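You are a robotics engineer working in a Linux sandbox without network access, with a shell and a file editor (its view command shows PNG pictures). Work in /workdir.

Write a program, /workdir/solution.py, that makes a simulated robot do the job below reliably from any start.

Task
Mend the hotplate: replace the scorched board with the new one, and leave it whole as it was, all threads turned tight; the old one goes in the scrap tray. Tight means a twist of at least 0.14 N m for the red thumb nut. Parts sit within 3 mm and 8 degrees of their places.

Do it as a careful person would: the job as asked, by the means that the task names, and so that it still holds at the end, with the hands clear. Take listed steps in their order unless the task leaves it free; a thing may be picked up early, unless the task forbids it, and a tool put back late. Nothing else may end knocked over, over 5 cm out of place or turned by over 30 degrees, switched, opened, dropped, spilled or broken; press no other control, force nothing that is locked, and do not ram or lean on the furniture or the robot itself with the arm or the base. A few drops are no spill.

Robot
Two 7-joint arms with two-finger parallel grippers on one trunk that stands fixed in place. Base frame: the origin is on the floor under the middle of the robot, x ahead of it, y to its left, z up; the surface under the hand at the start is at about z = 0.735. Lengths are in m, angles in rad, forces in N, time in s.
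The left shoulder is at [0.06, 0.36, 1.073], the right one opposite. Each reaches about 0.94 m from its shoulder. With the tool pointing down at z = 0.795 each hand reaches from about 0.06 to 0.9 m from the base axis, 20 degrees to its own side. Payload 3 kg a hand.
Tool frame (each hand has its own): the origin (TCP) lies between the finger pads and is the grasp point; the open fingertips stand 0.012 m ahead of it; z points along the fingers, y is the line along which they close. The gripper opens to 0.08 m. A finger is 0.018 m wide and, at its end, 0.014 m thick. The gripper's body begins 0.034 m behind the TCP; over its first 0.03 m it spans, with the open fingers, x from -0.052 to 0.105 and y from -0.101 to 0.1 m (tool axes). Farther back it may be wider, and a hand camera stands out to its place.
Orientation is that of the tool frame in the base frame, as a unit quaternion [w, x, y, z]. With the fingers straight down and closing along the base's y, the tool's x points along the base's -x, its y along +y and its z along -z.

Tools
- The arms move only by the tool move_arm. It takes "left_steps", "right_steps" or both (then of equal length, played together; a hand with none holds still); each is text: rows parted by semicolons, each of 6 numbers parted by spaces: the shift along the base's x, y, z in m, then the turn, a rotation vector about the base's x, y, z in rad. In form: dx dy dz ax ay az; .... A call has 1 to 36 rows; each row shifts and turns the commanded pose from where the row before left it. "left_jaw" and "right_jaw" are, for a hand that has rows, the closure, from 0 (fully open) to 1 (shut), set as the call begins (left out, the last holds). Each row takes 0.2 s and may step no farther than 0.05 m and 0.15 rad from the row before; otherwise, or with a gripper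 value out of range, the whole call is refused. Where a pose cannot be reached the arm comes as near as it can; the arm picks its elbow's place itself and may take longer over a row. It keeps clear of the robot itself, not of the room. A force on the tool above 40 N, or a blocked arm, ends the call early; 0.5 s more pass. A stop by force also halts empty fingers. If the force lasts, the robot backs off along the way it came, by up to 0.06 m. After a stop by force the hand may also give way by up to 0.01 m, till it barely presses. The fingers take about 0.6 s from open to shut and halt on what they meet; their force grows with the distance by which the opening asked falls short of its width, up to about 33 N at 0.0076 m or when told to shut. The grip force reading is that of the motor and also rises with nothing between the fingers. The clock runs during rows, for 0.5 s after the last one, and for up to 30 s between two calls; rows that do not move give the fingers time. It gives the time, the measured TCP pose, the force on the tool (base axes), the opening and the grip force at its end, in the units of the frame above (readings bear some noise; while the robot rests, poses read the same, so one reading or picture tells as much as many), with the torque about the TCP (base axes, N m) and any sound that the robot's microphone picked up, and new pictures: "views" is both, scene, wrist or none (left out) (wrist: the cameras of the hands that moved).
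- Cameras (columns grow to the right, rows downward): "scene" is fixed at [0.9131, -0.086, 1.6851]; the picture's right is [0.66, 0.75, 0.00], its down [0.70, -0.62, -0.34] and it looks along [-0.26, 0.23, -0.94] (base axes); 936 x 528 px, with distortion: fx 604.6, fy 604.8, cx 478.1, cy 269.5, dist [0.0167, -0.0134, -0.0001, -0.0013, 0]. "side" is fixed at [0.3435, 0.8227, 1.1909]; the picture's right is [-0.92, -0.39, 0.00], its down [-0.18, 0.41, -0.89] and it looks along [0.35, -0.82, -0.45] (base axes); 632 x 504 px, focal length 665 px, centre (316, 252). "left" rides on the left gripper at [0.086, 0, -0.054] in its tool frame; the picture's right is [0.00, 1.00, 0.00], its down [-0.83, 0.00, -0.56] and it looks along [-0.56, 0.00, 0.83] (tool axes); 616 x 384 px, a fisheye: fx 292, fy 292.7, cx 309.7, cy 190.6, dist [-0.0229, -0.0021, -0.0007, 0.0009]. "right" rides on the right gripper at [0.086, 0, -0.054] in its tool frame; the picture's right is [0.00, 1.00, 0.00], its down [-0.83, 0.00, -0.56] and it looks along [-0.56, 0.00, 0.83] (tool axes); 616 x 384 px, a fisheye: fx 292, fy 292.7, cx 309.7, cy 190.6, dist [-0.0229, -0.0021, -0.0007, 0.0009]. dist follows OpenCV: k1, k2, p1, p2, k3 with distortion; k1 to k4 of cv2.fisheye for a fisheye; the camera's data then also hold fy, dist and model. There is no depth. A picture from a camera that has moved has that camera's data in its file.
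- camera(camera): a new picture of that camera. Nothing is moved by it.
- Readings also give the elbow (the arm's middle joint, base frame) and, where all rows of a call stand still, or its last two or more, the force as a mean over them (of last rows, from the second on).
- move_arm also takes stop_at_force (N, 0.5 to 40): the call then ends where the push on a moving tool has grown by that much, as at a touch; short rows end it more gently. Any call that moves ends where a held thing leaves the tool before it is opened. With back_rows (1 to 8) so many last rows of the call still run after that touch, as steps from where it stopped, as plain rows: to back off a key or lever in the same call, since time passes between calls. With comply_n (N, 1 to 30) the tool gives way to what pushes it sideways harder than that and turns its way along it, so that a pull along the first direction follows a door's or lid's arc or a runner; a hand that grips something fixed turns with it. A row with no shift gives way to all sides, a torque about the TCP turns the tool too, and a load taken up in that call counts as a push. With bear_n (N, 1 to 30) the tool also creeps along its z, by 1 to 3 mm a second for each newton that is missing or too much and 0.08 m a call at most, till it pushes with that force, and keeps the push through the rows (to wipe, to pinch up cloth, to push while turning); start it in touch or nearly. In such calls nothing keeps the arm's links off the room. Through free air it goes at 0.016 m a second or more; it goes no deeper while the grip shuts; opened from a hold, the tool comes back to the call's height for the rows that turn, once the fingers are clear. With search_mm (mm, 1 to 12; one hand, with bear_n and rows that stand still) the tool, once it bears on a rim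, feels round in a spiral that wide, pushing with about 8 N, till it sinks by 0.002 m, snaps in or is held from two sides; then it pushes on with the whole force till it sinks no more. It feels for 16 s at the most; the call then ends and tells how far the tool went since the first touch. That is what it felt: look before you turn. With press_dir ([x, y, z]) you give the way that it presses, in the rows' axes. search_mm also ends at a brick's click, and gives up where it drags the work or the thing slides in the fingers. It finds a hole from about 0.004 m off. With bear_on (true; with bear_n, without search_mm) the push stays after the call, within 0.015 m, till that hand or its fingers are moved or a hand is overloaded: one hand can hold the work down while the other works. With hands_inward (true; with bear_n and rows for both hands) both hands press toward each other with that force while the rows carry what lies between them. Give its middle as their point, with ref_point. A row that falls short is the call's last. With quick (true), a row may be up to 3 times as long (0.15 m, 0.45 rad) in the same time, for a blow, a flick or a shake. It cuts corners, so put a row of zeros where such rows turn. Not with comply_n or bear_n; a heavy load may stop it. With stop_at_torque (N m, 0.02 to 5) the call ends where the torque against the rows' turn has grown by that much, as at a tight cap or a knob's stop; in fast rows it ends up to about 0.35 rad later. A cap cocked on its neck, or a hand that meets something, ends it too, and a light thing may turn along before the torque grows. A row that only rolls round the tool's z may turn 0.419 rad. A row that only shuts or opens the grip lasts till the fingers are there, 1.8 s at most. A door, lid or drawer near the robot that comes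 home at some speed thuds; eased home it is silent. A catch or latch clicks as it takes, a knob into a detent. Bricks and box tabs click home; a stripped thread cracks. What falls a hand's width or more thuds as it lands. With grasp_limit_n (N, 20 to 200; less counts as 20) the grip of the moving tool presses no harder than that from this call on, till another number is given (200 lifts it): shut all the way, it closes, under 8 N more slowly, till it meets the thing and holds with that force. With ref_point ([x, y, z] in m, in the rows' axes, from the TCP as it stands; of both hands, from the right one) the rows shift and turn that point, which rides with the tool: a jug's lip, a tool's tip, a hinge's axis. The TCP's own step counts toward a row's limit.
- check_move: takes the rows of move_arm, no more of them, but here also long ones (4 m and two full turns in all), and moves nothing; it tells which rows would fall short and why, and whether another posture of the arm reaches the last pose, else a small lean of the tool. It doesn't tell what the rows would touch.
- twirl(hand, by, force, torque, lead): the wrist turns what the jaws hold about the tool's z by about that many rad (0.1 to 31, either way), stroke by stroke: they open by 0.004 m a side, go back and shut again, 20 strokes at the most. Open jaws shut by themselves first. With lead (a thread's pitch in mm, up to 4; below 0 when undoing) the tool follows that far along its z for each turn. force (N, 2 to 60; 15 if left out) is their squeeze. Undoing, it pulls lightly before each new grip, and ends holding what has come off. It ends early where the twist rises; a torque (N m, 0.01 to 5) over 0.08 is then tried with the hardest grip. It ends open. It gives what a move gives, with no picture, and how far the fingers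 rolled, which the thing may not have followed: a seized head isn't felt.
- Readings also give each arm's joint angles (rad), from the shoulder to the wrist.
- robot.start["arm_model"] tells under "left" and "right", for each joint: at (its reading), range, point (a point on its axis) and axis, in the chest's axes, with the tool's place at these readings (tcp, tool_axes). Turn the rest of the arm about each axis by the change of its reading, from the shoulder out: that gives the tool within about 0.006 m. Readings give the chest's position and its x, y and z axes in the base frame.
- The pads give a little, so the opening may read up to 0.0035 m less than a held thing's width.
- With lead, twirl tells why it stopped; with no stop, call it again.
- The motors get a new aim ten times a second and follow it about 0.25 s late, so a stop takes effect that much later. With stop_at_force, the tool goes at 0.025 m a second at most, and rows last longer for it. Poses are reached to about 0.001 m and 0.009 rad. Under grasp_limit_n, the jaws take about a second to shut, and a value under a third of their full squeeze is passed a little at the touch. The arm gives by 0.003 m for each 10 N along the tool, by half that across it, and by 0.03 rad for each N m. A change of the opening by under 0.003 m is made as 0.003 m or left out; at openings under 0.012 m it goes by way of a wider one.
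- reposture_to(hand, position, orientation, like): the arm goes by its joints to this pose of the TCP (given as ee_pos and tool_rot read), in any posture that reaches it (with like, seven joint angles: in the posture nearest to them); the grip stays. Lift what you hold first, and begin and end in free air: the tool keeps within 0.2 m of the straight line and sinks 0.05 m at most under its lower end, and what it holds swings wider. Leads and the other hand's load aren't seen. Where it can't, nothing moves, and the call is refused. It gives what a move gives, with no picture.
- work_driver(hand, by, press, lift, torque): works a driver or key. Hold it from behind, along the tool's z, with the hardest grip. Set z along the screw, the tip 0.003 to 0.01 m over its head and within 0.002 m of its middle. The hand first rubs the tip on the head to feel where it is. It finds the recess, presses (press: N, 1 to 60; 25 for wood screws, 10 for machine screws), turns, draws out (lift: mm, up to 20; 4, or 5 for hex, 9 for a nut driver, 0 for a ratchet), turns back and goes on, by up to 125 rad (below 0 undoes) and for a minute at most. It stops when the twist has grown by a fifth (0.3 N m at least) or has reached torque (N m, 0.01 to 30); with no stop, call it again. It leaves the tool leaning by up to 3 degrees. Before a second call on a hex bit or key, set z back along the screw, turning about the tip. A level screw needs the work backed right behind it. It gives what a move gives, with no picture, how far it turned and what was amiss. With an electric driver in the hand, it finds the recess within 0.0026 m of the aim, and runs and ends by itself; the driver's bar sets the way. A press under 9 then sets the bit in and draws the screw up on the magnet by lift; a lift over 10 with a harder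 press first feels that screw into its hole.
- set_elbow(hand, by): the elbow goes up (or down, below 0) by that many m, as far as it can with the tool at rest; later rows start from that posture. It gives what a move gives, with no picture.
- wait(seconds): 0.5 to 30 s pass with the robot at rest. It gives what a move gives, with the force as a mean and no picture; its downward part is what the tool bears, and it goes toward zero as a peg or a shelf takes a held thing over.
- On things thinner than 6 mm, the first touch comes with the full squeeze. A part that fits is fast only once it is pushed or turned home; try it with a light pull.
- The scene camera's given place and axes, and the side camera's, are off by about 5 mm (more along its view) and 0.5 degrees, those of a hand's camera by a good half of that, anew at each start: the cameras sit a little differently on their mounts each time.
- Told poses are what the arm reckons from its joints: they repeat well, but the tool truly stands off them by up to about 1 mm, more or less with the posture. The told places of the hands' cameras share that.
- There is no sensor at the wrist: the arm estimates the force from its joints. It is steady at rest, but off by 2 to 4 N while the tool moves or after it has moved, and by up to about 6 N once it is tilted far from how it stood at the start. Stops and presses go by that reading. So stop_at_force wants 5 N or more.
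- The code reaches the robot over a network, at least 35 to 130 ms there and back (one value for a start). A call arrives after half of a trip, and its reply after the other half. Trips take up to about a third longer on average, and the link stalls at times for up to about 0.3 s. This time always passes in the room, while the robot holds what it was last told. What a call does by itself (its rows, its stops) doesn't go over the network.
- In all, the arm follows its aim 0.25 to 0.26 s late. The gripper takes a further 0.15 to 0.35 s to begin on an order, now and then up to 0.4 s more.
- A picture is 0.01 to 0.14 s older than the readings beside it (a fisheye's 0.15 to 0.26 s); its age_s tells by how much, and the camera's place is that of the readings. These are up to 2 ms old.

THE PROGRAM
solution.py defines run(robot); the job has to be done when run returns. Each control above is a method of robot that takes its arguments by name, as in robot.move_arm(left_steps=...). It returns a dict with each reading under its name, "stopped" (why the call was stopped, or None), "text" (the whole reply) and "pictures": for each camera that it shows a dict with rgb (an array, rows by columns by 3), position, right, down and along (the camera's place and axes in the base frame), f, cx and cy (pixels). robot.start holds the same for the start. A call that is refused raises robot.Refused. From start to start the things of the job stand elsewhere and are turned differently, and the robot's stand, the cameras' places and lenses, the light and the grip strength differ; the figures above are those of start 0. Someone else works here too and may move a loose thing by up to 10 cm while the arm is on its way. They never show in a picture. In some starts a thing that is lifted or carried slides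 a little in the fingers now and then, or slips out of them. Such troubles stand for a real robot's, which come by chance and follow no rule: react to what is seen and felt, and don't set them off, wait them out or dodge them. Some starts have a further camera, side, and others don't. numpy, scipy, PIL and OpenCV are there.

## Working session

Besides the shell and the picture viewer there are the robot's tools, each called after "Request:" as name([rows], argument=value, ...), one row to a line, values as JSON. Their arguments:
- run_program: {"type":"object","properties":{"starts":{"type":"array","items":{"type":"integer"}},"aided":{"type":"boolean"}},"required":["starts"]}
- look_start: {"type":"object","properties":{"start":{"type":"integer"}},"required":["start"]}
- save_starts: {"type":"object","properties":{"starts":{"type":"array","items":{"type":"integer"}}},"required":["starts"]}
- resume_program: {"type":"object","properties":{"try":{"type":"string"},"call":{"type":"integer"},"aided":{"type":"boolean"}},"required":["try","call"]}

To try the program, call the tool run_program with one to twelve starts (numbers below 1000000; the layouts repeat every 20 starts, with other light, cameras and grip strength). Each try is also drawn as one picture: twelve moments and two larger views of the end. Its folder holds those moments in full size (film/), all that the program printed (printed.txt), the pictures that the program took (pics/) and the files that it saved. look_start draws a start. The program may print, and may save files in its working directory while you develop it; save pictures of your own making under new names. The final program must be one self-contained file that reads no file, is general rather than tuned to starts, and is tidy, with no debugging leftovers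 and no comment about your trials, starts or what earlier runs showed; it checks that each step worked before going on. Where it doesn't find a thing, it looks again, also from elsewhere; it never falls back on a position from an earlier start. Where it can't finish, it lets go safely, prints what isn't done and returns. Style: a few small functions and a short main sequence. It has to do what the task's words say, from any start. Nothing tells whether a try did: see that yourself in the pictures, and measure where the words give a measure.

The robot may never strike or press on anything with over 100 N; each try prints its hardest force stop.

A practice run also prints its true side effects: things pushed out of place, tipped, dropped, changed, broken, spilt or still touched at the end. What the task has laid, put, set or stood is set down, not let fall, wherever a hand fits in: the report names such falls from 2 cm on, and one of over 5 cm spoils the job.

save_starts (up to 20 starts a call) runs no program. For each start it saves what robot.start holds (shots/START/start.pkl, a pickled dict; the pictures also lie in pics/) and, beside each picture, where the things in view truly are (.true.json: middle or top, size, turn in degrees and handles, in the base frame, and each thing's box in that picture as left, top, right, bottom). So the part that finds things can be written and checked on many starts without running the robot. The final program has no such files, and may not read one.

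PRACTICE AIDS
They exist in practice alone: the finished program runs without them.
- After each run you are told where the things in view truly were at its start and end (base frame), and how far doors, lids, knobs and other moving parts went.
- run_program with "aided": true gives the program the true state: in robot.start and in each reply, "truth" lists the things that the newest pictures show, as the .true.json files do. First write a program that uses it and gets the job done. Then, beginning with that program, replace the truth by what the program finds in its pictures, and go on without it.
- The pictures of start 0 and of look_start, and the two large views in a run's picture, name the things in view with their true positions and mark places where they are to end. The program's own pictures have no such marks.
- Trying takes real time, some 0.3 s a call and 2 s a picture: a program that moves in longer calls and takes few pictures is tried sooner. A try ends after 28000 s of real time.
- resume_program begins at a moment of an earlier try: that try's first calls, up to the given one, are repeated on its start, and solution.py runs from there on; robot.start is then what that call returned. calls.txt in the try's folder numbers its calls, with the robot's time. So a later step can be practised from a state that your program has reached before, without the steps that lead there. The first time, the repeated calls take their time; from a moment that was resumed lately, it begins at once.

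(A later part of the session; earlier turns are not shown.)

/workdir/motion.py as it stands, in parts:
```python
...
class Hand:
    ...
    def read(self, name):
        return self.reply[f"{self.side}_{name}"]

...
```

Request:
run_program(starts=[60,61,62,63,64,65,67,68,69,70,71,76], aided=true)

```text
start 60: the program ran to its end; ended at 1573 s after 689 calls; force stops 0; side effects: none; picture: runs/019_start60/film.png
truly, at the start (base frame, m): hotplate middle [0.765, 0.15, 0.766], turned -76.0 degrees; new board middle [0.654, 0.382, 0.745], turned -113.0 degrees; air duct middle [0.717, 0.128, 0.756], turned -76.0 degrees; heating coil middle [0.76, 0.168, 0.78], turned -76.0 degrees; heat sensor middle [0.757, 0.18, 0.796], turned -76.0 degrees; red thumb nut middle [0.777, 0.1, 0.784], turned -76.0 degrees; red thumb nut middle [0.816, 0.237, 0.784], turned -76.0 degrees; red thumb nut middle [0.679, 0.202, 0.784], turned -76.0 degrees; scorched board middle [0.726, 0.11, 0.753], turned -76.0 degrees; scrap top [0.715, -0.131, 0.739], turned -98.0 degrees; scrap tray middle [0.715, -0.131, 0.746], turned -98.0 degrees
truly, at the end (base frame, m): hotplate middle [0.763, 0.153, 0.766], turned -76.0 degrees; new board middle [0.654, 0.382, 0.745], turned -113.0 degrees; air duct middle [0.715, 0.131, 0.756], turned -76.0 degrees; heating coil middle [0.765, 0.332, 0.761], turned -75.0 degrees; heat sensor middle [0.674, 0.245, 0.745], turned -103.0 degrees; red thumb nut middle [0.762, 0.299, 0.741], turned 153.0 degrees; red thumb nut middle [0.837, 0.384, 0.741], turned 66.0 degrees; red thumb nut middle [0.618, 0.287, 0.741], turned 172.0 degrees; scorched board middle [0.723, 0.112, 0.753], turned -76.0 degrees; scrap top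 [0.715, -0.131, 0.739], turned -98.0 degrees; contact block middle [0.632, -0.495, 0.753], turned -90.0 degrees; timer knob middle [0.665, -0.426, 0.747], turned -90.0 degrees; switch cam middle [0.64, -0.558, 0.742], turned -90.0 degrees; black box capacitor middle [0.635, 0.62, 0.751], turned -90.0 degrees; blue gear middle [0.7, -0.488, 0.745], turned -90.0 degrees; yellow gear middle [0.708, -0.558, 0.745], turned -90.0 degrees
truly, parts that move: power strip switch turns from -12 (shut) to 12 (open) degrees: 12 at the start, 12 to 12 on the way, 12 at the end; red clip jaw turns from 0 (shut) to 28 (open) degrees: -0 at the start, -0 to -0 on the way, -0 at the end; long nose pliers handle turns from 0 (shut) to 32 (open) degrees: 0 at the start, 0 to 0 on the way, 0 at the end; black clip jaw turns from 0 (shut) to 28 (open) degrees: -0 at the start, -0 to -0 on the way, -0 at the end
FAIL something is in the way at the heat sensor
FAIL something is in the way at the thumb nut 1
FAIL the left hand did not arrive (None)

start 61: the program ran to its end; ended at 1161 s after 470 calls; force stops 0; side effects: none; picture: runs/019_start61/film.png
truly, at the start (base frame, m): hotplate middle [0.597, 0.086, 0.766], turned -96.0 degrees; new board middle [0.603, 0.334, 0.745], turned -106.0 degrees; air duct middle [0.544, 0.081, 0.756], turned -96.0 degrees; heating coil middle [0.599, 0.105, 0.78], turned -96.0 degrees; heat sensor middle [0.6, 0.116, 0.796], turned -96.0 degrees; red thumb nut middle [0.592, 0.034, 0.784], turned -96.0 degrees; red thumb nut middle [0.675, 0.15, 0.784], turned -96.0 degrees; red thumb nut middle [0.533, 0.164, 0.784], turned -96.0 degrees; scorched board middle [0.546, 0.061, 0.753], turned -96.0 degrees; scrap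 top [0.597, -0.194, 0.739], turned -107.0 degrees; scrap tray middle [0.597, -0.194, 0.746], turned -107.0 degrees; soldering gun plug middle [0.768, -0.075, 0.773], turned -99.0 degrees; power strip switch middle [0.799, -0.08, 0.765], turned to 12.0 degrees (shut -12.0, open 12.0); timer knob middle [0.565, -0.426, 0.747], turned -90.0 degrees; white gear middle [0.645, -0.425, 0.745], turned -90.0 degrees; soldering gun cord middle [0.829, -0.071, 0.758]
truly, at the end (base frame, m): hotplate middle [0.591, 0.091, 0.766], turned -95.0 degrees; new board middle [0.603, 0.334, 0.745], turned -106.0 degrees; air duct middle [0.518, 0.373, 0.746], turned -5.0 degrees; heating coil middle [0.639, 0.459, 0.744], turned -50.0 degrees; heat sensor middle [0.513, 0.311, 0.741], turned -67.0 degrees; red thumb nut middle [0.505, 0.435, 0.741], turned -29.0 degrees; red thumb nut middle [0.679, 0.311, 0.741], turned -121.0 degrees; red thumb nut middle [0.504, 0.261, 0.741], turned 33.0 degrees; scorched board middle [0.541, 0.066, 0.753], turned -95.0 degrees; scrap top [0.597, -0.194, 0.739], turned -107.0 degrees; contact block middle [0.532, -0.495, 0.753], turned -90.0 degrees; timer knob middle [0.565, -0.426, 0.747], turned -90.0 degrees; switch cam middle [0.54, -0.558, 0.742], turned -90.0 degrees; blue gear middle [0.6, -0.488, 0.745], turned -90.0 degrees; black box capacitor middle [0.535, 0.62, 0.751], turned -90.0 degrees; yellow gear middle [0.608, -0.558, 0.745], turned -90.0 degrees
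truly, parts that move: power strip switch turns from -12 (shut) to 12 (open) degrees: 12 at the start, 12 to 12 on the way, 12 at the end
FAIL the left hand did not arrive (None)

start 62: the program ran to its end; ended at 1457 s after 623 calls; force stops 0; side effects: none; picture: runs/019_start62/film.png
truly, at the start (base frame, m): hotplate middle [0.675, 0.167, 0.766], turned -87.0 degrees; new board middle [0.65, 0.421, 0.745], turned -1.0 degrees; air duct middle [0.623, 0.155, 0.756], turned -87.0 degrees; heating coil middle [0.674, 0.186, 0.78], turned -87.0 degrees; heat sensor middle [0.673, 0.197, 0.796], turned -87.0 degrees; red thumb nut middle [0.677, 0.115, 0.784], turned -87.0 degrees; red thumb nut middle [0.742, 0.241, 0.784], turned -87.0 degrees; red thumb nut middle [0.601, 0.235, 0.784], turned -87.0 degrees; scorched board middle [0.628, 0.135, 0.753], turned -87.0 degrees; scrap top [0.684, -0.074, 0.739], turned -108.0 degrees; scrap tray middle [0.684, -0.074, 0.746], turned -108.0 degrees; soldering gun plug middle [0.818, -0.025, 0.773], turned -99.0 degrees; power strip switch middle [0.85, -0.03, 0.765], turned to 12.0 degrees (shut -12.0, open 12.0); soldering gun cord middle [0.879, -0.021, 0.758]; power strip middle [0.897, -0.037, 0.748], turned -99.0 degrees; timer knob middle [0.615, -0.376, 0.747], turned -90.0 degrees
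truly, at the end (base frame, m): hotplate middle [0.671, 0.171, 0.766], turned -87.0 degrees; new board middle [0.65, 0.421, 0.745], turned -1.0 degrees; air duct middle [0.62, 0.158, 0.756], turned -87.0 degrees; heating coil middle [0.718, 0.458, 0.757], turned -68.0 degrees; heat sensor middle [0.566, 0.366, 0.741], turned -65.0 degrees; red thumb nut middle [0.556, 0.421, 0.741], turned -178.0 degrees; red thumb nut middle [0.618, 0.349, 0.741], turned 146.0 degrees; red thumb nut middle [0.755, 0.407, 0.741], turned -151.0 degrees; scorched board middle [0.625, 0.138, 0.753], turned -87.0 degrees; scrap top [0.684, -0.074, 0.739], turned -108.0 degrees; contact block middle [0.582, -0.445, 0.753], turned -90.0 degrees; switch cam middle [0.59, -0.508, 0.742], turned -90.0 degrees; timer knob middle [0.615, -0.376, 0.747], turned -90.0 degrees; blue gear middle [0.65, -0.438, 0.745], turned -90.0 degrees; yellow gear middle [0.658, -0.508, 0.745], turned -90.0 degrees; black box capacitor middle [0.585, 0.67, 0.751], turned -90.0 degrees
truly, parts that move: power strip switch turns from -12 (shut) to 12 (open) degrees: 12 at the start, 12 to 12 on the way, 12 at the end; red clip jaw turns from 0 (shut) to 28 (open) degrees: -0 at the start, -0 to -0 on the way, -0 at the end; long nose pliers handle turns from 0 (shut) to 32 (open) degrees: 0 at the start, 0 to 0 on the way, 0 at the end
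FAIL the left hand did not arrive (None)

start 63: the program ran to its end; ended at 1901 s after 901 calls; force stops 0; side effects: ic duct is still touched; picture: runs/019_start63/film.png
truly, at the start (base frame, m): hotplate middle [0.655, 0.046, 0.766], turned -82.0 degrees; new board middle [0.634, 0.245, 0.745], turned -163.0 degrees; air duct middle [0.605, 0.028, 0.756], turned -82.0 degrees; heating coil middle [0.652, 0.064, 0.78], turned -82.0 degrees; heat sensor middle [0.65, 0.075, 0.796], turned -82.0 degrees; red thumb nut middle [0.662, -0.006, 0.784], turned -82.0 degrees; red thumb nut middle [0.715, 0.126, 0.784], turned -82.0 degrees; red thumb nut middle [0.574, 0.105, 0.784], turned -82.0 degrees; scorched board middle [0.612, 0.009, 0.753], turned -82.0 degrees; scrap top [0.618, -0.226, 0.739], turned -105.0 degrees; scrap tray middle [0.618, -0.226, 0.746], turned -105.0 degrees; timer knob middle [0.615, -0.476, 0.747], turned -90.0 degrees; black box capacitor middle [0.585, 0.57, 0.751], turned -90.0 degrees; white gear middle [0.695, -0.475, 0.745], turned -90.0 degrees; soldering gun plug middle [0.818, -0.124, 0.773], turned -99.0 degrees; contact block middle [0.582, -0.545, 0.753], turned -90.0 degrees
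truly, at the end (base frame, m): hotplate middle [0.652, 0.05, 0.766], turned -82.0 degrees; new board middle [0.609, 0.013, 0.753], turned -82.0 degrees; air duct middle [0.401, 0.48, 0.985], turned 173.0 degrees; heating coil middle [0.601, 0.347, 0.744], turned -74.0 degrees; heat sensor middle [0.705, 0.403, 0.741], turned -98.0 degrees; red thumb nut middle [0.644, 0.455, 0.741], turned -44.0 degrees; red thumb nut middle [0.738, 0.26, 0.741], turned 165.0 degrees; red thumb nut middle [0.595, 0.474, 0.741], turned -48.0 degrees; scorched board middle [0.619, -0.226, 0.749], turned 75.0 degrees; scrap top [0.618, -0.226, 0.739], turned -105.0 degrees; contact block middle [0.582, -0.545, 0.753], turned -90.0 degrees; timer knob middle [0.615, -0.476, 0.747], turned -90.0 degrees; black box capacitor middle [0.585, 0.57, 0.751], turned -90.0 degrees; switch cam middle [0.59, -0.608, 0.742], turned -90.0 degrees; round buzzer middle [0.585, 0.645, 0.745], turned -90.0 degrees; blue gear middle [0.65, -0.538, 0.745], turned -90.0 degrees
truly, parts that move: power strip switch turns from -12 (shut) to 12 (open) degrees: 12 at the start, 12 to 12 on the way, 12 at the end; red clip jaw turns from 0 (shut) to 28 (open) degrees: -0 at the start, -0 to -0 on the way, -0 at the end; long nose pliers handle turns from 0 (shut) to 32 (open) degrees: 0 at the start, 0 to 0 on the way, 0 at the end; black clip jaw turns from 0 (shut) to 28 (open) degrees: -0 at the start, -0 to -0 on the way, -0 at the end
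FAIL the left hand did not arrive (None)

start 64: the program ran to its end; ended at 2033 s after 956 calls; force stops 0; side effects: ic sensor on the floor; picture: runs/019_start64/film.png
truly, at the start (base frame, m): hotplate middle [0.585, 0.212, 0.766], turned -88.0 degrees; new board middle [0.519, 0.451, 0.745], turned 115.0 degrees; air duct middle [0.534, 0.2, 0.756], turned -88.0 degrees; heating coil middle [0.585, 0.23, 0.78], turned -88.0 degrees; heat sensor middle [0.584, 0.242, 0.796], turned -88.0 degrees; red thumb nut middle [0.587, 0.16, 0.784], turned -88.0 degrees; red thumb nut middle [0.654, 0.285, 0.784], turned -88.0 degrees; red thumb nut middle [0.512, 0.281, 0.784], turned -88.0 degrees; scorched board middle [0.538, 0.18, 0.753], turned -88.0 degrees; scrap top [0.535, -0.062, 0.739], turned -58.0 degrees; soldering gun plug middle [0.718, 0.026, 0.773], turned -99.0 degrees; scrap tray middle [0.535, -0.062, 0.746], turned -58.0 degrees; power strip switch middle [0.75, 0.02, 0.765], turned to 12.0 degrees (shut -12.0, open 12.0); soldering gun cord middle [0.779, 0.029, 0.758]; power strip middle [0.797, 0.013, 0.748], turned -99.0 degrees; white gear middle [0.595, -0.325, 0.745], turned -90.0 degrees
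truly, at the end (base frame, m): hotplate middle [0.526, 0.308, 0.777], turned -95.0 degrees; new board middle [0.527, 0.453, 0.745], turned 115.0 degrees; air duct middle [0.474, 0.294, 0.765], turned -95.0 degrees; heating coil middle [0.527, 0.325, 0.792], turned -95.0 degrees; heat sensor middle [0.083, 0.617, 0.006], turned -44.0 degrees; red thumb nut middle [0.453, 0.524, 0.741], turned 99.0 degrees; red thumb nut middle [0.54, 0.611, 0.741], turned -60.0 degrees; red thumb nut middle [0.594, 0.56, 0.741], turned -164.0 degrees; scorched board middle [0.476, 0.283, 0.761], turned -95.0 degrees; scrap top [0.535, -0.062, 0.739], turned -58.0 degrees; contact block middle [0.482, -0.395, 0.753], turned -90.0 degrees; switch cam middle [0.49, -0.458, 0.742], turned -90.0 degrees; yellow gear middle [0.558, -0.458, 0.745], turned -90.0 degrees; timer knob middle [0.515, -0.326, 0.747], turned -90.0 degrees; blue gear middle [0.55, -0.388, 0.745], turned -90.0 degrees; spring barrel middle [0.63, -0.458, 0.746], turned -90.0 degrees
truly, parts that move: power strip switch turns from -12 (shut) to 12 (open) degrees: 12 at the start, 12 to 12 on the way, 12 at the end
FAIL something is in the way at the heat sensor
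FAIL cannot find the hotplate

start 65: the program ran to its end; ended at 1686 s after 810 calls; force stops 0; side effects: none; picture: runs/019_start65/film.png
truly, at the start (base frame, m): hotplate middle [0.674, 0.166, 0.766], turned -87.0 degrees; new board middle [0.645, 0.373, 0.745], turned -179.0 degrees; air duct middle [0.623, 0.153, 0.756], turned -87.0 degrees; heating coil middle [0.673, 0.185, 0.78], turned -87.0 degrees; heat sensor middle [0.673, 0.196, 0.796], turned -87.0 degrees; red thumb nut middle [0.678, 0.114, 0.784], turned -87.0 degrees; red thumb nut middle [0.741, 0.242, 0.784], turned -87.0 degrees; red thumb nut middle [0.599, 0.233, 0.784], turned -87.0 degrees; scorched board middle [0.628, 0.134, 0.753], turned -87.0 degrees; scrap top [0.619, -0.131, 0.739], turned -93.0 degrees; scrap tray middle [0.619, -0.131, 0.746], turned -93.0 degrees; black box capacitor middle [0.535, 0.62, 0.751], turned -90.0 degrees; fuse carrier middle [0.6, 0.65, 0.747], turned -90.0 degrees; small transformer middle [0.665, 0.645, 0.751], turned -90.0 degrees; soldering gun plug middle [0.768, -0.074, 0.773], turned -99.0 degrees; round buzzer middle [0.535, 0.695, 0.745], turned -90.0 degrees
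truly, at the end (base frame, m): hotplate middle [0.67, 0.17, 0.766], turned -86.0 degrees; new board middle [0.647, 0.372, 0.745], turned -179.0 degrees; air duct middle [0.7, 0.462, 0.746], turned -87.0 degrees; heating coil middle [0.562, 0.469, 0.744], turned -109.0 degrees; heat sensor middle [0.607, 0.351, 0.743], turned -62.0 degrees; red thumb nut middle [0.687, 0.525, 0.741], turned -61.0 degrees; red thumb nut middle [0.747, 0.386, 0.741], turned -55.0 degrees; red thumb nut middle [0.531, 0.293, 0.741], turned -157.0 degrees; scorched board middle [0.63, -0.094, 0.759], turned -93.0 degrees; scrap top [0.619, -0.131, 0.739], turned -93.0 degrees; contact block middle [0.532, -0.495, 0.753], turned -90.0 degrees; timer knob middle [0.565, -0.426, 0.747], turned -90.0 degrees; switch cam middle [0.54, -0.558, 0.742], turned -90.0 degrees; blue gear middle [0.6, -0.488, 0.745], turned -90.0 degrees; black box capacitor middle [0.535, 0.62, 0.751], turned -90.0 degrees; yellow gear middle [0.608, -0.558, 0.745], turned -90.0 degrees
truly, parts that move: power strip switch turns from -12 (shut) to 12 (open) degrees: 12 at the start, 12 to 12 on the way, 12 at the end; red clip jaw turns from 0 (shut) to 28 (open) degrees: -0 at the start, -0 to -0 on the way, -0 at the end; long nose pliers handle turns from 0 (shut) to 32 (open) degrees: 0 at the start, 0 to 0 on the way, 0 at the end
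FAIL something is in the way at the heat sensor
FAIL the left hand did not arrive (None)

start 67: the program ran to its end; ended at 1936 s after 993 calls; force stops 0; side effects: ic nut on the floor; picture: runs/019_start67/film.png
truly, at the start (base frame, m): hotplate middle [0.656, 0.129, 0.766], turned -87.0 degrees; new board middle [0.676, 0.356, 0.745], turned 132.0 degrees; air duct middle [0.604, 0.116, 0.756], turned -87.0 degrees; heating coil middle [0.655, 0.147, 0.78], turned -87.0 degrees; heat sensor middle [0.655, 0.159, 0.796], turned -87.0 degrees; red thumb nut middle [0.658, 0.077, 0.784], turned -87.0 degrees; red thumb nut middle [0.724, 0.203, 0.784], turned -87.0 degrees; red thumb nut middle [0.582, 0.196, 0.784], turned -87.0 degrees; scorched board middle [0.609, 0.097, 0.753], turned -87.0 degrees; scrap top [0.674, -0.208, 0.739], turned -120.0 degrees; scrap tray middle [0.674, -0.208, 0.746], turned -120.0 degrees; timer knob middle [0.615, -0.426, 0.747], turned -90.0 degrees; white gear middle [0.695, -0.425, 0.745], turned -90.0 degrees; soldering gun plug middle [0.818, -0.075, 0.773], turned -99.0 degrees; contact block middle [0.582, -0.495, 0.753], turned -90.0 degrees; blue gear middle [0.65, -0.488, 0.745], turned -90.0 degrees
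truly, at the end (base frame, m): hotplate middle [0.642, 0.242, 0.766], turned -81.0 degrees; new board middle [0.694, 0.448, 0.745], turned 135.0 degrees; air duct middle [0.591, 0.217, 0.756], turned -81.0 degrees; heating coil middle [0.609, 0.381, 0.767], turned -12.0 degrees; heat sensor middle [0.579, 0.302, 0.751], turned 133.0 degrees; red thumb nut middle [0.751, 0.375, 0.741], turned -81.0 degrees; red thumb nut middle [0.745, 0.529, 0.741], turned 26.0 degrees; red thumb nut middle [0.424, 0.042, 0.006], turned -161.0 degrees; scorched board middle [0.599, 0.205, 0.753], turned -81.0 degrees; scrap top [0.674, -0.208, 0.739], turned -120.0 degrees; contact block middle [0.582, -0.495, 0.753], turned -90.0 degrees; timer knob middle [0.615, -0.426, 0.747], turned -90.0 degrees; switch cam middle [0.59, -0.558, 0.742], turned -90.0 degrees; black box capacitor middle [0.585, 0.62, 0.751], turned -90.0 degrees; blue gear middle [0.65, -0.488, 0.745], turned -90.0 degrees; yellow gear middle [0.658, -0.558, 0.745], turned -90.0 degrees
truly, parts that move: power strip switch turns from -12 (shut) to 12 (open) degrees: 12 at the start, 12 to 12 on the way, 12 at the end; red clip jaw turns from 0 (shut) to 28 (open) degrees: -0 at the start, -0 to -0 on the way, -0 at the end
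FAIL cannot find the thumb nut 3
FAIL cannot find the heating coil

start 68: the program ran to its end; ended at 1604 s after 702 calls; force stops 0; side effects: none; picture: runs/019_start68/film.png
truly, at the start (base frame, m): hotplate middle [0.593, 0.151, 0.766], turned -89.0 degrees; new board middle [0.611, 0.39, 0.745], turned 1.0 degrees; air duct middle [0.541, 0.14, 0.756], turned -89.0 degrees; heating coil middle [0.593, 0.169, 0.78], turned -89.0 degrees; heat sensor middle [0.592, 0.181, 0.796], turned -89.0 degrees; red thumb nut middle [0.594, 0.099, 0.784], turned -89.0 degrees; red thumb nut middle [0.663, 0.223, 0.784], turned -89.0 degrees; red thumb nut middle [0.521, 0.221, 0.784], turned -89.0 degrees; scorched board middle [0.545, 0.12, 0.753], turned -89.0 degrees; scrap top [0.591, -0.107, 0.739], turned -110.0 degrees; black box capacitor middle [0.535, 0.62, 0.751], turned -90.0 degrees; fuse carrier middle [0.6, 0.65, 0.747], turned -90.0 degrees; scrap tray middle [0.591, -0.107, 0.746], turned -110.0 degrees; small transformer middle [0.665, 0.645, 0.751], turned -90.0 degrees; round buzzer middle [0.535, 0.695, 0.745], turned -90.0 degrees; blue can capacitor middle [0.6, 0.715, 0.751], turned -90.0 degrees
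truly, at the end (base frame, m): hotplate middle [0.592, 0.156, 0.766], turned -89.0 degrees; new board middle [0.611, 0.39, 0.745], turned 1.0 degrees; air duct middle [0.54, 0.145, 0.756], turned -89.0 degrees; heating coil middle [0.575, 0.267, 0.766], turned -95.0 degrees; heat sensor middle [0.651, 0.468, 0.741], turned -102.0 degrees; red thumb nut middle [0.668, 0.523, 0.741], turned -95.0 degrees; red thumb nut middle [0.692, 0.326, 0.741], turned -176.0 degrees; red thumb nut middle [0.696, 0.453, 0.746], turned 11.0 degrees; scorched board middle [0.544, 0.125, 0.753], turned -89.0 degrees; scrap top [0.591, -0.107, 0.739], turned -110.0 degrees; contact block middle [0.532, -0.495, 0.753], turned -90.0 degrees; timer knob middle [0.565, -0.426, 0.747], turned -90.0 degrees; switch cam middle [0.54, -0.558, 0.742], turned -90.0 degrees; blue gear middle [0.6, -0.488, 0.745], turned -90.0 degrees; black box capacitor middle [0.535, 0.62, 0.751], turned -90.0 degrees; yellow gear middle [0.608, -0.558, 0.745], turned -90.0 degrees
truly, parts that move: power strip switch turns from -12 (shut) to 12 (open) degrees: 12 at the start, 12 to 12 on the way, 12 at the end
FAIL cannot find the heating coil

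start 69: the program ran to its end; ended at 1446 s after 646 calls; force stops 0; side effects: none; picture: runs/019_start69/film.png
truly, at the start (base frame, m): hotplate middle [0.607, 0.149, 0.766], turned -85.0 degrees; new board middle [0.677, 0.43, 0.745], turned -49.0 degrees; air duct middle [0.556, 0.135, 0.756], turned -85.0 degrees; heating coil middle [0.605, 0.168, 0.78], turned -85.0 degrees; heat sensor middle [0.604, 0.179, 0.796], turned -85.0 degrees; red thumb nut middle [0.611, 0.098, 0.784], turned -85.0 degrees; red thumb nut middle [0.671, 0.226, 0.784], turned -85.0 degrees; red thumb nut middle [0.53, 0.214, 0.784], turned -85.0 degrees; scorched board middle [0.561, 0.115, 0.753], turned -85.0 degrees; scrap top [0.643, -0.113, 0.739], turned -88.0 degrees; scrap tray middle [0.643, -0.113, 0.746], turned -88.0 degrees; soldering gun plug middle [0.768, -0.024, 0.773], turned -99.0 degrees; power strip switch middle [0.8, -0.03, 0.765], turned to 12.0 degrees (shut -12.0, open 12.0); white gear middle [0.645, -0.375, 0.745], turned -90.0 degrees; timer knob middle [0.565, -0.376, 0.747], turned -90.0 degrees; soldering gun cord middle [0.829, -0.021, 0.758]
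truly, at the end (base frame, m): hotplate middle [0.605, 0.155, 0.766], turned -84.0 degrees; new board middle [0.615, 0.552, 0.762], turned -86.0 degrees; air duct middle [0.62, 0.489, 0.751], turned -72.0 degrees; heating coil middle [0.54, 0.408, 0.744], turned -137.0 degrees; heat sensor middle [0.542, 0.55, 0.741], turned -82.0 degrees; red thumb nut middle [0.64, 0.338, 0.741], turned -68.0 degrees; red thumb nut middle [0.548, 0.615, 0.743], turned -24.0 degrees; red thumb nut middle [0.507, 0.313, 0.741], turned 38.0 degrees; scorched board middle [0.56, 0.121, 0.753], turned -85.0 degrees; scrap top [0.643, -0.113, 0.739], turned -88.0 degrees; contact block middle [0.532, -0.445, 0.753], turned -90.0 degrees; switch cam middle [0.54, -0.508, 0.742], turned -90.0 degrees; timer knob middle [0.565, -0.376, 0.747], turned -90.0 degrees; blue gear middle [0.6, -0.438, 0.745], turned -90.0 degrees; yellow gear middle [0.608, -0.508, 0.745], turned -90.0 degrees; black box capacitor middle [0.535, 0.67, 0.751], turned -90.0 degrees
truly, parts that move: power strip switch turns from -12 (shut) to 12 (open) degrees: 12 at the start, 12 to 12 on the way, 12 at the end
FAIL something is in the way at the thumb nut 2
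FAIL the left hand did not arrive (None)

start 70: the program ran to its end; ended at 1318 s after 555 calls; force stops 0; side effects: ic nut on the floor; picture: runs/019_start70/film.png
truly, at the start (base frame, m): hotplate middle [0.559, 0.154, 0.766], turned -84.0 degrees; new board middle [0.579, 0.408, 0.745], turned 95.0 degrees; air duct middle [0.509, 0.138, 0.756], turned -84.0 degrees; heating coil middle [0.557, 0.172, 0.78], turned -84.0 degrees; heat sensor middle [0.556, 0.184, 0.796], turned -84.0 degrees; red thumb nut middle [0.565, 0.102, 0.784], turned -84.0 degrees; red thumb nut middle [0.623, 0.232, 0.784], turned -84.0 degrees; red thumb nut middle [0.481, 0.217, 0.784], turned -84.0 degrees; scorched board middle [0.515, 0.119, 0.753], turned -84.0 degrees; scrap top [0.538, -0.126, 0.739], turned -73.0 degrees; scrap tray middle [0.538, -0.126, 0.746], turned -73.0 degrees; soldering gun plug middle [0.718, -0.024, 0.773], turned -99.0 degrees; power strip switch middle [0.75, -0.03, 0.765], turned to 12.0 degrees (shut -12.0, open 12.0); soldering gun cord middle [0.779, -0.021, 0.758]; power strip middle [0.797, -0.037, 0.748], turned -99.0 degrees; white gear middle [0.595, -0.375, 0.745], turned -90.0 degrees
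truly, at the end (base frame, m): hotplate middle [0.555, 0.16, 0.766], turned -82.0 degrees; new board middle [0.579, 0.408, 0.745], turned 94.0 degrees; air duct middle [0.504, 0.384, 0.746], turned 98.0 degrees; heating coil middle [0.494, 0.533, 0.744], turned 108.0 degrees; heat sensor middle [0.63, 0.52, 0.741], turned -102.0 degrees; red thumb nut middle [0.745, 0.836, 0.006], turned -173.0 degrees; red thumb nut middle [0.461, 0.331, 0.741], turned 29.0 degrees; red thumb nut middle [0.559, 0.394, 0.748], turned -178.0 degrees; scorched board middle [0.511, 0.124, 0.753], turned -82.0 degrees; scrap top [0.538, -0.126, 0.739], turned -73.0 degrees; contact block middle [0.482, -0.445, 0.753], turned -90.0 degrees; switch cam middle [0.49, -0.508, 0.742], turned -90.0 degrees; timer knob middle [0.515, -0.376, 0.747], turned -90.0 degrees; blue gear middle [0.55, -0.438, 0.745], turned -90.0 degrees; yellow gear middle [0.558, -0.508, 0.745], turned -90.0 degrees; white gear middle [0.595, -0.375, 0.745], turned -90.0 degrees
truly, parts that move: power strip switch turns from -12 (shut) to 12 (open) degrees: 12 at the start, 12 to 12 on the way, 12 at the end
FAIL something is in the way at the thumb nut 3
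FAIL the left hand did not arrive (None)

start 71: the program ran to its end; ended at 2127 s after 913 calls; force stops 0; side effects: none; picture: runs/019_start71/film.png
truly, at the start (base frame, m): hotplate middle [0.582, 0.119, 0.766], turned -91.0 degrees; new board middle [0.609, 0.382, 0.745], turned 70.0 degrees; air duct middle [0.53, 0.11, 0.756], turned -91.0 degrees; heating coil middle [0.583, 0.137, 0.78], turned -91.0 degrees; heat sensor middle [0.583, 0.149, 0.796], turned -91.0 degrees; red thumb nut middle [0.581, 0.067, 0.784], turned -91.0 degrees; red thumb nut middle [0.655, 0.188, 0.784], turned -91.0 degrees; red thumb nut middle [0.513, 0.192, 0.784], turned -91.0 degrees; scorched board middle [0.533, 0.09, 0.753], turned -91.0 degrees; scrap top [0.533, -0.13, 0.739], turned -54.0 degrees; soldering gun plug middle [0.718, -0.075, 0.773], turned -99.0 degrees; power strip switch middle [0.749, -0.08, 0.765], turned to 12.0 degrees (shut -12.0, open 12.0); scrap tray middle [0.533, -0.13, 0.746], turned -54.0 degrees; soldering gun cord middle [0.779, -0.071, 0.758]; power strip middle [0.797, -0.087, 0.748], turned -99.0 degrees; black box capacitor middle [0.485, 0.62, 0.751], turned -90.0 degrees
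truly, at the end (base frame, m): hotplate middle [0.569, 0.221, 0.777], turned -101.0 degrees; new board middle [0.623, 0.37, 0.745], turned 75.0 degrees; air duct middle [0.514, 0.206, 0.765], turned -100.0 degrees; heating coil middle [0.528, 0.391, 0.778], turned -89.0 degrees; heat sensor middle [0.54, 0.259, 0.742], turned -75.0 degrees; red thumb nut middle [0.622, 0.523, 0.741], turned -51.0 degrees; red thumb nut middle [0.662, 0.485, 0.741], turned 76.0 degrees; red thumb nut middle [0.467, 0.541, 0.741], turned -148.0 degrees; scorched board middle [0.516, 0.201, 0.762], turned -100.0 degrees; scrap top [0.533, -0.13, 0.739], turned -54.0 degrees; contact block middle [0.482, -0.495, 0.753], turned -90.0 degrees; timer knob middle [0.515, -0.426, 0.747], turned -90.0 degrees; switch cam middle [0.49, -0.558, 0.742], turned -90.0 degrees; blue gear middle [0.55, -0.488, 0.745], turned -90.0 degrees; black box capacitor middle [0.485, 0.62, 0.751], turned -90.0 degrees; yellow gear middle [0.558, -0.558, 0.745], turned -90.0 degrees
truly, parts that move: power strip switch turns from -12 (shut) to 12 (open) degrees: 12 at the start, 12 to 12 on the way, 12 at the end; long nose pliers handle turns from 0 (shut) to 32 (open) degrees: 0 at the start, 0 to 0 on the way, 0 at the end
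FAIL the fingers missed the heat sensor
FAIL row 1 steps farther than a row can; nothing moved

start 76: the program ran to its end; ended at 651 s after 375 calls; force stops 0; side effects: none; picture: runs/019_start76/film.png
truly, at the start (base frame, m): hotplate middle [0.763, 0.105, 0.766], turned -100.0 degrees; new board middle [0.742, 0.347, 0.745], turned 178.0 degrees; air duct middle [0.71, 0.104, 0.756], turned -100.0 degrees; heating coil middle [0.766, 0.123, 0.78], turned -100.0 degrees; heat sensor middle [0.768, 0.134, 0.796], turned -100.0 degrees; red thumb nut middle [0.754, 0.054, 0.784], turned -100.0 degrees; red thumb nut middle [0.845, 0.163, 0.784], turned -100.0 degrees; red thumb nut middle [0.705, 0.187, 0.784], turned -100.0 degrees; scorched board middle [0.71, 0.083, 0.753], turned -100.0 degrees; scrap top [0.759, -0.161, 0.739], turned -58.0 degrees; scrap tray middle [0.759, -0.161, 0.746], turned -58.0 degrees
truly, at the end (base frame, m): hotplate middle [0.739, 0.112, 0.766], turned -98.0 degrees; new board middle [0.742, 0.347, 0.745], turned 178.0 degrees; air duct middle [0.686, 0.109, 0.756], turned -98.0 degrees; heating coil middle [0.742, 0.13, 0.78], turned -98.0 degrees; heat sensor middle [0.653, 0.36, 0.741], turned -78.0 degrees; red thumb nut middle [0.695, 0.18, 0.786], turned -101.0 degrees; red thumb nut middle [0.819, 0.172, 0.784], turned -98.0 degrees; red thumb nut middle [0.679, 0.192, 0.784], turned -98.0 degrees; scorched board middle [0.687, 0.089, 0.753], turned -98.0 degrees; scrap top [0.759, -0.161, 0.739], turned -58.0 degrees; contact block middle [0.682, -0.495, 0.753], turned -90.0 degrees; switch cam middle [0.69, -0.558, 0.742], turned -90.0 degrees; timer knob middle [0.715, -0.426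, 0.747], turned -90.0 degrees; black box capacitor middle [0.685, 0.62, 0.751], turned -90.0 degrees; blue gear middle [0.75, -0.488, 0.745], turned -90.0 degrees
truly, parts that move: power strip switch turns from -12 (shut) to 12 (open) degrees: 12 at the start, 12 to 12 on the way, 12 at the end
FAIL the left hand did not arrive (None)
FAIL row 1 steps farther than a row can; nothing moved
```

```bash
cd /workdir; cat > dev/drops.py <<'E'
import re,glob,sys,numpy as np
for f in sorted(glob.glob(f'/workdir/runs/{sys.argv[1]}/log.txt')):
    L=open(f).read().split('\n'); out=[]
    for i,l in enumerate(L):
        m=re.match(r'\s+DROP (.*) (up|travel|down) at \((.*?)\) ->(.*)',l)
        if not m: continue
        p=np.array(m[3].split(),float); c=[(np.array(a.split(),float),b) for a,b in re.findall(r'\((.*?)\) tilt(\S+)',m[4])]
        c=min(c,key=lambda e:np.hypot(*(e[0]-p)[:2])) if c else None
        step=[x for x in L[:i] if x.startswith('==')][-1].split(' t')[0] if 'thumb' not in l else ''
        # outcome
        j=i+1; tr=[]; name=m[1]
        while j<len(L) and not (L[j].startswith('==') and name not in L[j] and 'scrap' not in L[j]) and not L[j].startswith('end'):
            if 'TROUBLE' in L[j] and 'dropped' not in L[j]: tr.append(L[j].split(': ',1)[1][:22])
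            if L[j].startswith('FAIL'): tr.append('FAIL'); break
            j+=1
        print(f.split('/')[-2][-2:],name[-11:],m[2],p[:3].round().astype(int),'->',(c[0][:3].round().astype(int),c[1]) if c else None,sorted(set(tr)))
E
python3 dev/drops.py '019_*' | sed 's/array//g; s/  */ /g'
```

```text
60 heat sensor travel [-76 -12 99] -> (([-82, -64, 4]), '180') ['FAIL', 'something is in the wa']
60 thumb nut 1 travel [-60 50 100] -> (([-42, 70, 43]), '0') ['FAIL', 'something is in the wa']
60 thumb nut 2 up [-43 70 88] -> (([-44, 69, 48]), '0') []
60 thumb nut 3 travel [-128 -105 101] -> (([-133, -107, 0]), '0') []
60 eating coil travel [-125 37 99] -> (([-155, 46, 0]), '12') ['FAIL', 'the left hand did not ']
61 heat sensor up [ 0 0 94] -> (([ 0, 1, 56]), '0') []
61 thumb nut 1 up [80 0 86] -> (([82, 0, 48]), '0') []
61 thumb nut 2 travel [-102 66 101] -> (([-185, 74, 0]), '180') []
61 thumb nut 3 up [-44 -73 82] -> (([-43, -73, 48]), '0') []
61 eating coil down [-348 8 66] -> (([-348, 7, 0]), '0') []
61 air duct up [ 40 -51 40] -> (([ 40, -51, 10]), '0') ['FAIL', 'the left hand did not ']
62 heat sensor travel [-125 -76 100] -> (([-155, -95, 0]), '0') []
62 thumb nut 1 travel [-154 -81 100] -> (([-212, -101, 0]), '0') []
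62 thumb nut 2 down [-154 -48 65] -> (([-154, -49, 0]), '0') []
62 thumb nut 3 travel [-148 35 101] -> (([-183, 72, 0]), '0') []
62 eating coil travel [-253 57 100] -> (([-265, 60, -6]), '10') ['FAIL', 'the left hand did not ']
63 heat sensor travel [-290 94 100] -> (([-302, 97, 0]), '0') []
63 thumb nut 1 travel [-236 33 100] -> (([-288, 44, 0]), '0') []
63 thumb nut 2 travel [-120 96 100] -> (([-167, 112, 0]), '0') []
63 thumb nut 3 up [-44 -71 72] -> (([-44, -71, 48]), '0') []
63 eating coil down [-283 -13 64] -> (([-283, -13, 0]), '0') []
63 air duct travel [-173 82 101] -> (([-231, 119, 0]), '0') []
63 rched board down [316 -76 58] -> (([317, -77, 4]), '0') []
63 new board travel [-84 -6 99] -> (([-48, -24, 7]), '7') []
63 air duct travel [-196 97 100] -> (([-141, 140, 0]), '90') ['FAIL', 'the fingers missed the', 'the left hand did not ']
64 heat sensor travel [-131 -108 100] -> (([-392, -488, -735]), '0') ['FAIL', 'something is in the wa', 'the heat sensor still ']
64 thumb nut 1 travel [-64 -48 101] -> (([-44, -70, 59]), '5') []
64 thumb nut 2 travel [-78 59 108] -> (([-125, 54, 0]), '0') ['something is in the wa']
64 thumb nut 3 travel [-127 -84 104] -> (([-282, -102, 0]), '0') []
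65 heat sensor travel [-67 -50 99] -> (([-160, -57, 2]), '0') ['FAIL', 'something is in the wa']
65 thumb nut 1 up [81 1 87] -> (([81, 0, 48]), '0') []
65 thumb nut 2 up [-43 71 81] -> (([-43, 71, 48]), '0') []
65 thumb nut 3 down [-103 -130 54] -> (([-103, -130, 0]), '0') []
65 eating coil down [-287 -84 49] -> (([-286, -85, 0]), '0') []
65 air duct up [ 40 -52 49] -> (([ 39, -51, 10]), '0') ['FAIL', 'the left hand did not ']
65 rched board travel [197 -64 100] -> (([260, -59, 4]), '14') ['FAIL', 'the left hand did not ']
67 heat sensor travel [-71 24 100] -> (([-44, 46, 3]), '86') []
67 thumb nut 1 up [81 -1 85] -> (([81, -1, 48]), '0') []
67 thumb nut 2 travel [-123 101 100] -> (([-87, 128, 0]), '0') []
67 thumb nut 3 travel [ 124 -100 100] -> (([ 189, -250, -735]), '180') ['FAIL', 'cannot find the thumb ']
67 eating coil up [ 0 0 70] -> (([ 0, -1, 36]), '0') ['FAIL', 'cannot find the heatin']
68 heat sensor down [-286 65 86] -> (([-284, 65, 0]), '0') []
68 thumb nut 1 travel [-42 23 101] -> (([-41, 70, 43]), '0') []
68 thumb nut 2 travel [-113 91 100] -> (([-138, 99, 0]), '0') []
68 thumb nut 3 travel [-137 7 100] -> (([-179, 35, -1]), '90') ['something is in the wa']
68 eating coil travel [-48 -8 99] -> (([-92, -15, -1]), '16') ['FAIL', 'cannot find the heatin']
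69 heat sensor travel [-272 -22 100] -> (([-327, -25, 0]), '0') []
69 thumb nut 1 up [80 1 86] -> (([81, 2, 48]), '0') []
69 thumb nut 2 travel [-170 77 100] -> (([-154, 48, 0]), '0') ['FAIL', 'something is in the wa']
69 thumb nut 3 up [-44 -74 86] -> (([-44, -73, 48]), '0') []
69 eating coil down [-234 -32 79] -> (([-235, -32, 0]), '0') []
69 air duct down [-337 36 60] -> (([-331, 47, 0]), '90') ['FAIL', 'the left hand did not ']
70 heat sensor down [-327 109 59] -> (([-326, 109, 0]), '0') []
70 thumb nut 1 travel [-151 -62 100] -> (([-219, -79, 0]), '0') []
70 thumb nut 2 up [-44 69 85] -> (([-45, 68, 48]), '0') []
70 thumb nut 3 travel [-161 -7 100] -> (([-203, 28, -1]), '92') ['FAIL', 'something is in the wa']
70 eating coil travel [-207 -6 99] -> (([-273, 0, -4]), '9') ['cannot find the heatin']
70 air duct travel [-34 -43 100] -> (([-58, -35, 4]), '180') ['FAIL', 'the left hand did not ']
71 heat sensor travel [-89 -32 100] -> (([-116, -40, 0]), '0') ['FAIL', 'the fingers missed the', 'the heat sensor slippe']
71 thumb nut 1 travel [ 47 0 102] -> (([49, -9, 50]), '176') []
71 thumb nut 2 travel [-162 48 104] -> (([-220, 39, 0]), '0') []
71 thumb nut 3 travel [-146 -122 102] -> (([-148, -182, 0]), '0') []
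71 eating coil travel [-61 -33 101] -> (([-142, -68, -7]), '27') ['FAIL', 'cannot find the heatin', 'the left hand did not ']
76 heat sensor travel [-120 -72 99] -> (([-176, -104, 0]), '0') []
76 thumb nut 1 travel [ 32 -26 100] -> (([-30, -54, 37]), '42') ['FAIL', 'the left hand did not ']
```

```bash
cd /workdir; show(){ awk -v pat="$2" -v n=$3 '$0~pat && !p{p=1} p&&c++<n' runs/019_start$1/log.txt | cut -c1-150; echo; }; show 61 "DROP air duct" 4; awk '/== scrap/{p=1} p' runs/019_start61/log.txt | head -12 | cut -c1-170; show 62 "DROP heating coil" 22; show 76 "DROP thumb nut 1" 16; show 63 "DROP air duct travel at .-196" 24
```

```text
  DROP air duct up at (39.7 -51.1 40.2 -0.2) -> (40.3 -51.2 10.0 -0.0) tilt0
  !! TROUBLE in park: dropped
    v425,428,431 air duct r0.12 s0.85 (538.7 86.6 744.7 -94.7) d(-0.7 -0.1 9.7 0.4) err(-0.3 0.6 -0.3 0.3)
    v434,437 air duct r0.008 s0.84 (538.8 86.6 744.8 -94.9) d(0.1 0.0 0.1 -0.2) err(-0.2 0.6 -0.2 0.1)

== scrap t1148 call 461 real 1928
  !! TROUBLE in scrap: the left hand did not arrive (None)
== scrap t1152 call 462 real 1930
  !! TROUBLE in scrap: the left hand did not arrive (None)
== scrap t1153 call 463 real 1931
  !! TROUBLE in scrap: the left hand did not arrive (None)
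== scrap t1154 call 464 real 1932
  !! TROUBLE in scrap: the left hand did not arrive (None)
== scrap t1154 call 465 real 1932
  !! TROUBLE in scrap: the left hand did not arrive (None)
== scrap t1155 call 466 real 1933
  !! TROUBLE in scrap: the left hand did not arrive (None)
  DROP heating coil travel at (-253.3 57.1 99.7 17.4) -> (-264.9 60.4 -6.0 18.7) tilt10
  !! TROUBLE in lower: dropped
    v369,372,375 heating coil r0.12 s0.48 (712.9 467.4 743.6 -151.0) d(-11.4 -64.3 8.6 -81.2) err(-0.8 -1.2 14.6 -83.0) tilt10
    v378,381 heating coil r0.008 s0.42 (713.5 467.6 747.7 -146.6) d(0.6 0.2 4.1 4.4) err(-0.2 -1.0 18.7 -78.6) tilt10
    v384,387,390 heating coil r0.12 s0.35 (633.1 436.3 736.8 72.2) d(-91.3 -95.5 1.8 142.0) err(-80.6 -32.4 7.8 -39.8) tilt10
    v393,396 heating coil r0.008 s0.27 (635.1 434.8 737.0 70.2) d(2.0 -1.4 2.0 -2.1) err(-78.6 -33.8 8.0 -41.8) tilt10
  !! TROUBLE in let_go: the left hand did not arrive (None)
== park heating coil t1045 call 403 real 1821
   spot heating coil (722.6 533.0 735.0 -64.2)
    v406,409 heating coil r0.008 s0.21 (723.4 539.1 823.6 -78.0) d(-0.9 7.3 8.4 -8.2) err(9.8 70.4 94.6 -10.0) tilt10
    v412,415,418 heating coil r0.12 s0.49 (713.2 468.8 746.6 -29.6) d(-11.2 -63.0 11.6 40.2) err(-0.5 0.1 17.6 38.4) tilt10
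    v421,424 heating coil r0.008 s0.41 (714.0 468.9 746.6 -27.4) d(0.8 0.2 0.1 2.2) err(0.3 0.3 17.6 40.6) tilt10
    v427,430,433 heating coil r0.12 s0.35 (629.0 437.2 729.5 71.8) d(-95.3 -94.6 -5.5 141.6) err(-84.7 -31.5 0.5 -40.2) tilt10
    v436,439 heating coil r0.008 s0.25 (635.5 435.0 737.3 70.3) d(6.5 -2.2 2.3 -1.5) err(-78.1 -33.7 8.3 -41.7) tilt10
  !! TROUBLE in park: the left hand did not arrive (None)
== park heating coil t1118 call 446 real 1932
   spot heating coil (722.6 533.0 735.0 -64.2)
    v449,452 heating coil r0.008 s0.22 (724.4 535.6 820.3 -79.6) d(0.1 3.9 5.1 -9.8) err(10.8 67.0 91.3 -11.6) tilt10
    v455,458,461 heating coil r0.12 s0.49 (713.1 468.8 744.9 -29.7) d(-11.2 -63.0 9.9 40.1) err(-0.5 0.1 15.9 38.3) tilt10
    v464,467 heating coil r0.008 s0.40 (714.1 469.2 747.5 -28.7) d(0.9 0.4 2.7 1.0) err(0.4 0.6 18.5 39.3) tilt10
    v470,473,476 heating coil r0.12 s0.37 (843.0 557.0 733.1 -124.7) d(118.7 25.2 -1.9 -54.9) err(129.4 88.3 4.1 -56.7) tilt10
    v479,482 heating coil r0.008 s0.28 (833.7 557.8 739.0 -115.0) d(-9.4 0.8 4.0 9.6) err(120.0 89.1 10.0 -47.0) tilt10

  DROP thumb nut 1 travel at (32.1 -26.4 99.7 153.9) -> (-29.8 -53.7 37.0 -2.9) tilt42 (-39.4 70.2 43.0 0.1) tilt0 (-39.4 -71.2 43.0 0.1) tilt0
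  !! TROUBLE in lower: dropped
    v168,171,174 red thumb nut r0.12 s0.55 (697.0 180.7 778.7 55.8) d(7.1 -10.9 43.7 0.0) err(2.0 0.7 6.7 0.0) tilt42
    v177,180 red thumb nut r0.008 s0.36 (696.4 181.0 779.8 55.8) d(-0.6 0.3 1.1 0.0) err(1.4 1.0 7.8 0.0) tilt42
    v183,186,189 red thumb nut r0.12 s0.39 (769.9 303.0 736.1 55.8) d(80.0 111.4 1.1 0.0) err(-49.1 131.0 -41.9 0.0)
    v192,195 red thumb nut r0.008 s0.25 (778.0 306.0 727.0 55.8) d(8.1 3.0 -8.0 0.0) err(-41.0 134.0 -51.0 0.0)
  !! TROUBLE in let_go: the left hand did not arrive (None)
== park thumb nut 1 t420 call 202 real 801
   spot thumb nut 1 (658.7 288.6 735.0 -278.1)
    v205,208 red thumb nut r0.008 s0.21 (686.2 184.7 827.0 55.8) d(-3.7 -6.9 6.6 0.0) err(-8.8 4.7 55.0 0.0) tilt42
    v211,214,217 red thumb nut r0.12 s0.56 (696.9 180.5 778.4 55.8) d(7.0 -11.1 43.4 0.0) err(1.9 0.5 6.4 0.0) tilt42
    v220,223 red thumb nut r0.008 s0.34 (696.2 180.9 780.1 55.8) d(-0.8 0.4 1.7 0.0) err(1.2 0.9 8.1 0.0) tilt42
    v226,229,232 red thumb nut r0.12 s0.38 (770.7 303.4 735.9 55.8) d(80.8 111.8 0.9 0.0) err(-48.3 131.4 -42.1 0.0)
    v235,238 red thumb nut r0.008 s0.26 (777.4 305.7 728.9 55.8) d(6.7 2.3 -6.1 0.0) err(-41.6 133.7 -49.1 0.0)
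  !! TROUBLE in park: the left hand did not arrive (None)
== park thumb nut 1 t478 call 245 real 896

  DROP air duct travel at (-196.0 96.7 100.1 -19.6) -> (-140.9 140.5 0.0 61.9) tilt90
  !! TROUBLE in lower: dropped
    v685,688,691 air duct r0.12 s0.56 (769.4 242.3 745.5 -20.6) d(85.9 28.6 10.5 80.3) err(2.4 4.3 10.5 -0.6) tilt90
    v694,697 air duct r0.008 s0.53 (765.5 231.9 745.6 -19.9) d(-3.9 -10.4 0.1 0.7) err(-1.5 -6.1 10.6 0.1) tilt90
== put_in air duct t1523 call 697 real 2549
    v700,703 hotplate r0.008 s0.75 (647.9 78.9 735.0 -82.0) d(0.1 0.3 0.0 -0.1) err(0.1 -0.8 0.0 0.0)
    v706,709 air duct r0.008 s0.51 (769.0 242.6 745.3 -18.5) d(3.5 10.7 -0.2 1.4) err(2.0 4.6 10.3 1.5) tilt90
     #711 move_ p[768.5 242.3 766.8] F[0.0, 0.0, 0.2] op0.0365   
    v717,720,723 air duct r0.12 s0.55 (767.1 236.9 744.7 -19.6) d(-2.0 -5.8 9.7 -1.1) err(-1.9 -5.1 9.7 -1.6) tilt90
    v726,729 air duct r0.008 s0.54 (771.3 247.1 744.9 -19.1) d(4.2 10.3 0.3 0.6) err(2.3 5.1 9.9 -1.1) tilt90
  !! TROUBLE in take_hold: the fingers missed the air duct
== put_in air duct t1581 call 729 real 2632
    v732,735 hotplate r0.008 s0.73 (648.0 78.9 735.4 -81.9) d(0.1 -0.1 0.4 0.0) err(0.2 -0.8 0.4 0.1)
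    v738,741 air duct r0.008 s0.54 (767.2 236.7 745.5 -17.8) d(-4.2 -10.4 0.8 1.3) err(-1.8 -5.3 10.5 0.2) tilt90
     #743 move_ p[766.9 236.9 766.5] F[0.3, -0.7, 0.1] op0.0365   
    v749,752,755 air duct r0.12 s0.55 (765.8 230.1 744.7 -15.4) d(-1.3 -6.7 9.7 2.4) err(-1.2 -5.9 9.7 1.6) tilt90
    v758,761 air duct r0.008 s0.52 (769.1 240.9 745.3 -17.4) d(3.3 10.9 0.7 -2.0) err(2.1 4.9 10.3 -0.4) tilt90
  !! TROUBLE in take_hold: the fingers missed the air duct
== put_in air duct t1639 call 761 real 2715
    v764,767 hotplate r0.008 s0.74 (648.1 78.7 735.2 -81.8) d(0.1 -0.1 0.2 0.1) err(0.3 -1.0 0.2 0.2)
    v770,773 air duct r0.008 s0.53 (768.9 240.8 745.3 -17.2) d(-0.2 -0.1 0.6 0.1) err(1.9 4.8 10.3 -0.2) tilt90
     #775 move_ p[768.8 240.1 766.2] F[0.5, -0.2, -0.1] op0.0362   
    v781,784,787 air duct r0.12 s0.54 (769.6 244.8 744.5 -16.5) d(0.7 4.0 9.5 0.7) err(1.6 4.8 9.5 0.5) tilt90
    v790,793 air duct r0.008 s0.53 (766.7 234.1 745.4 -17.6) d(-3.0 -10.7 0.9 -1.1) err(-1.3 -5.9 10.4 -0.6) tilt90
```

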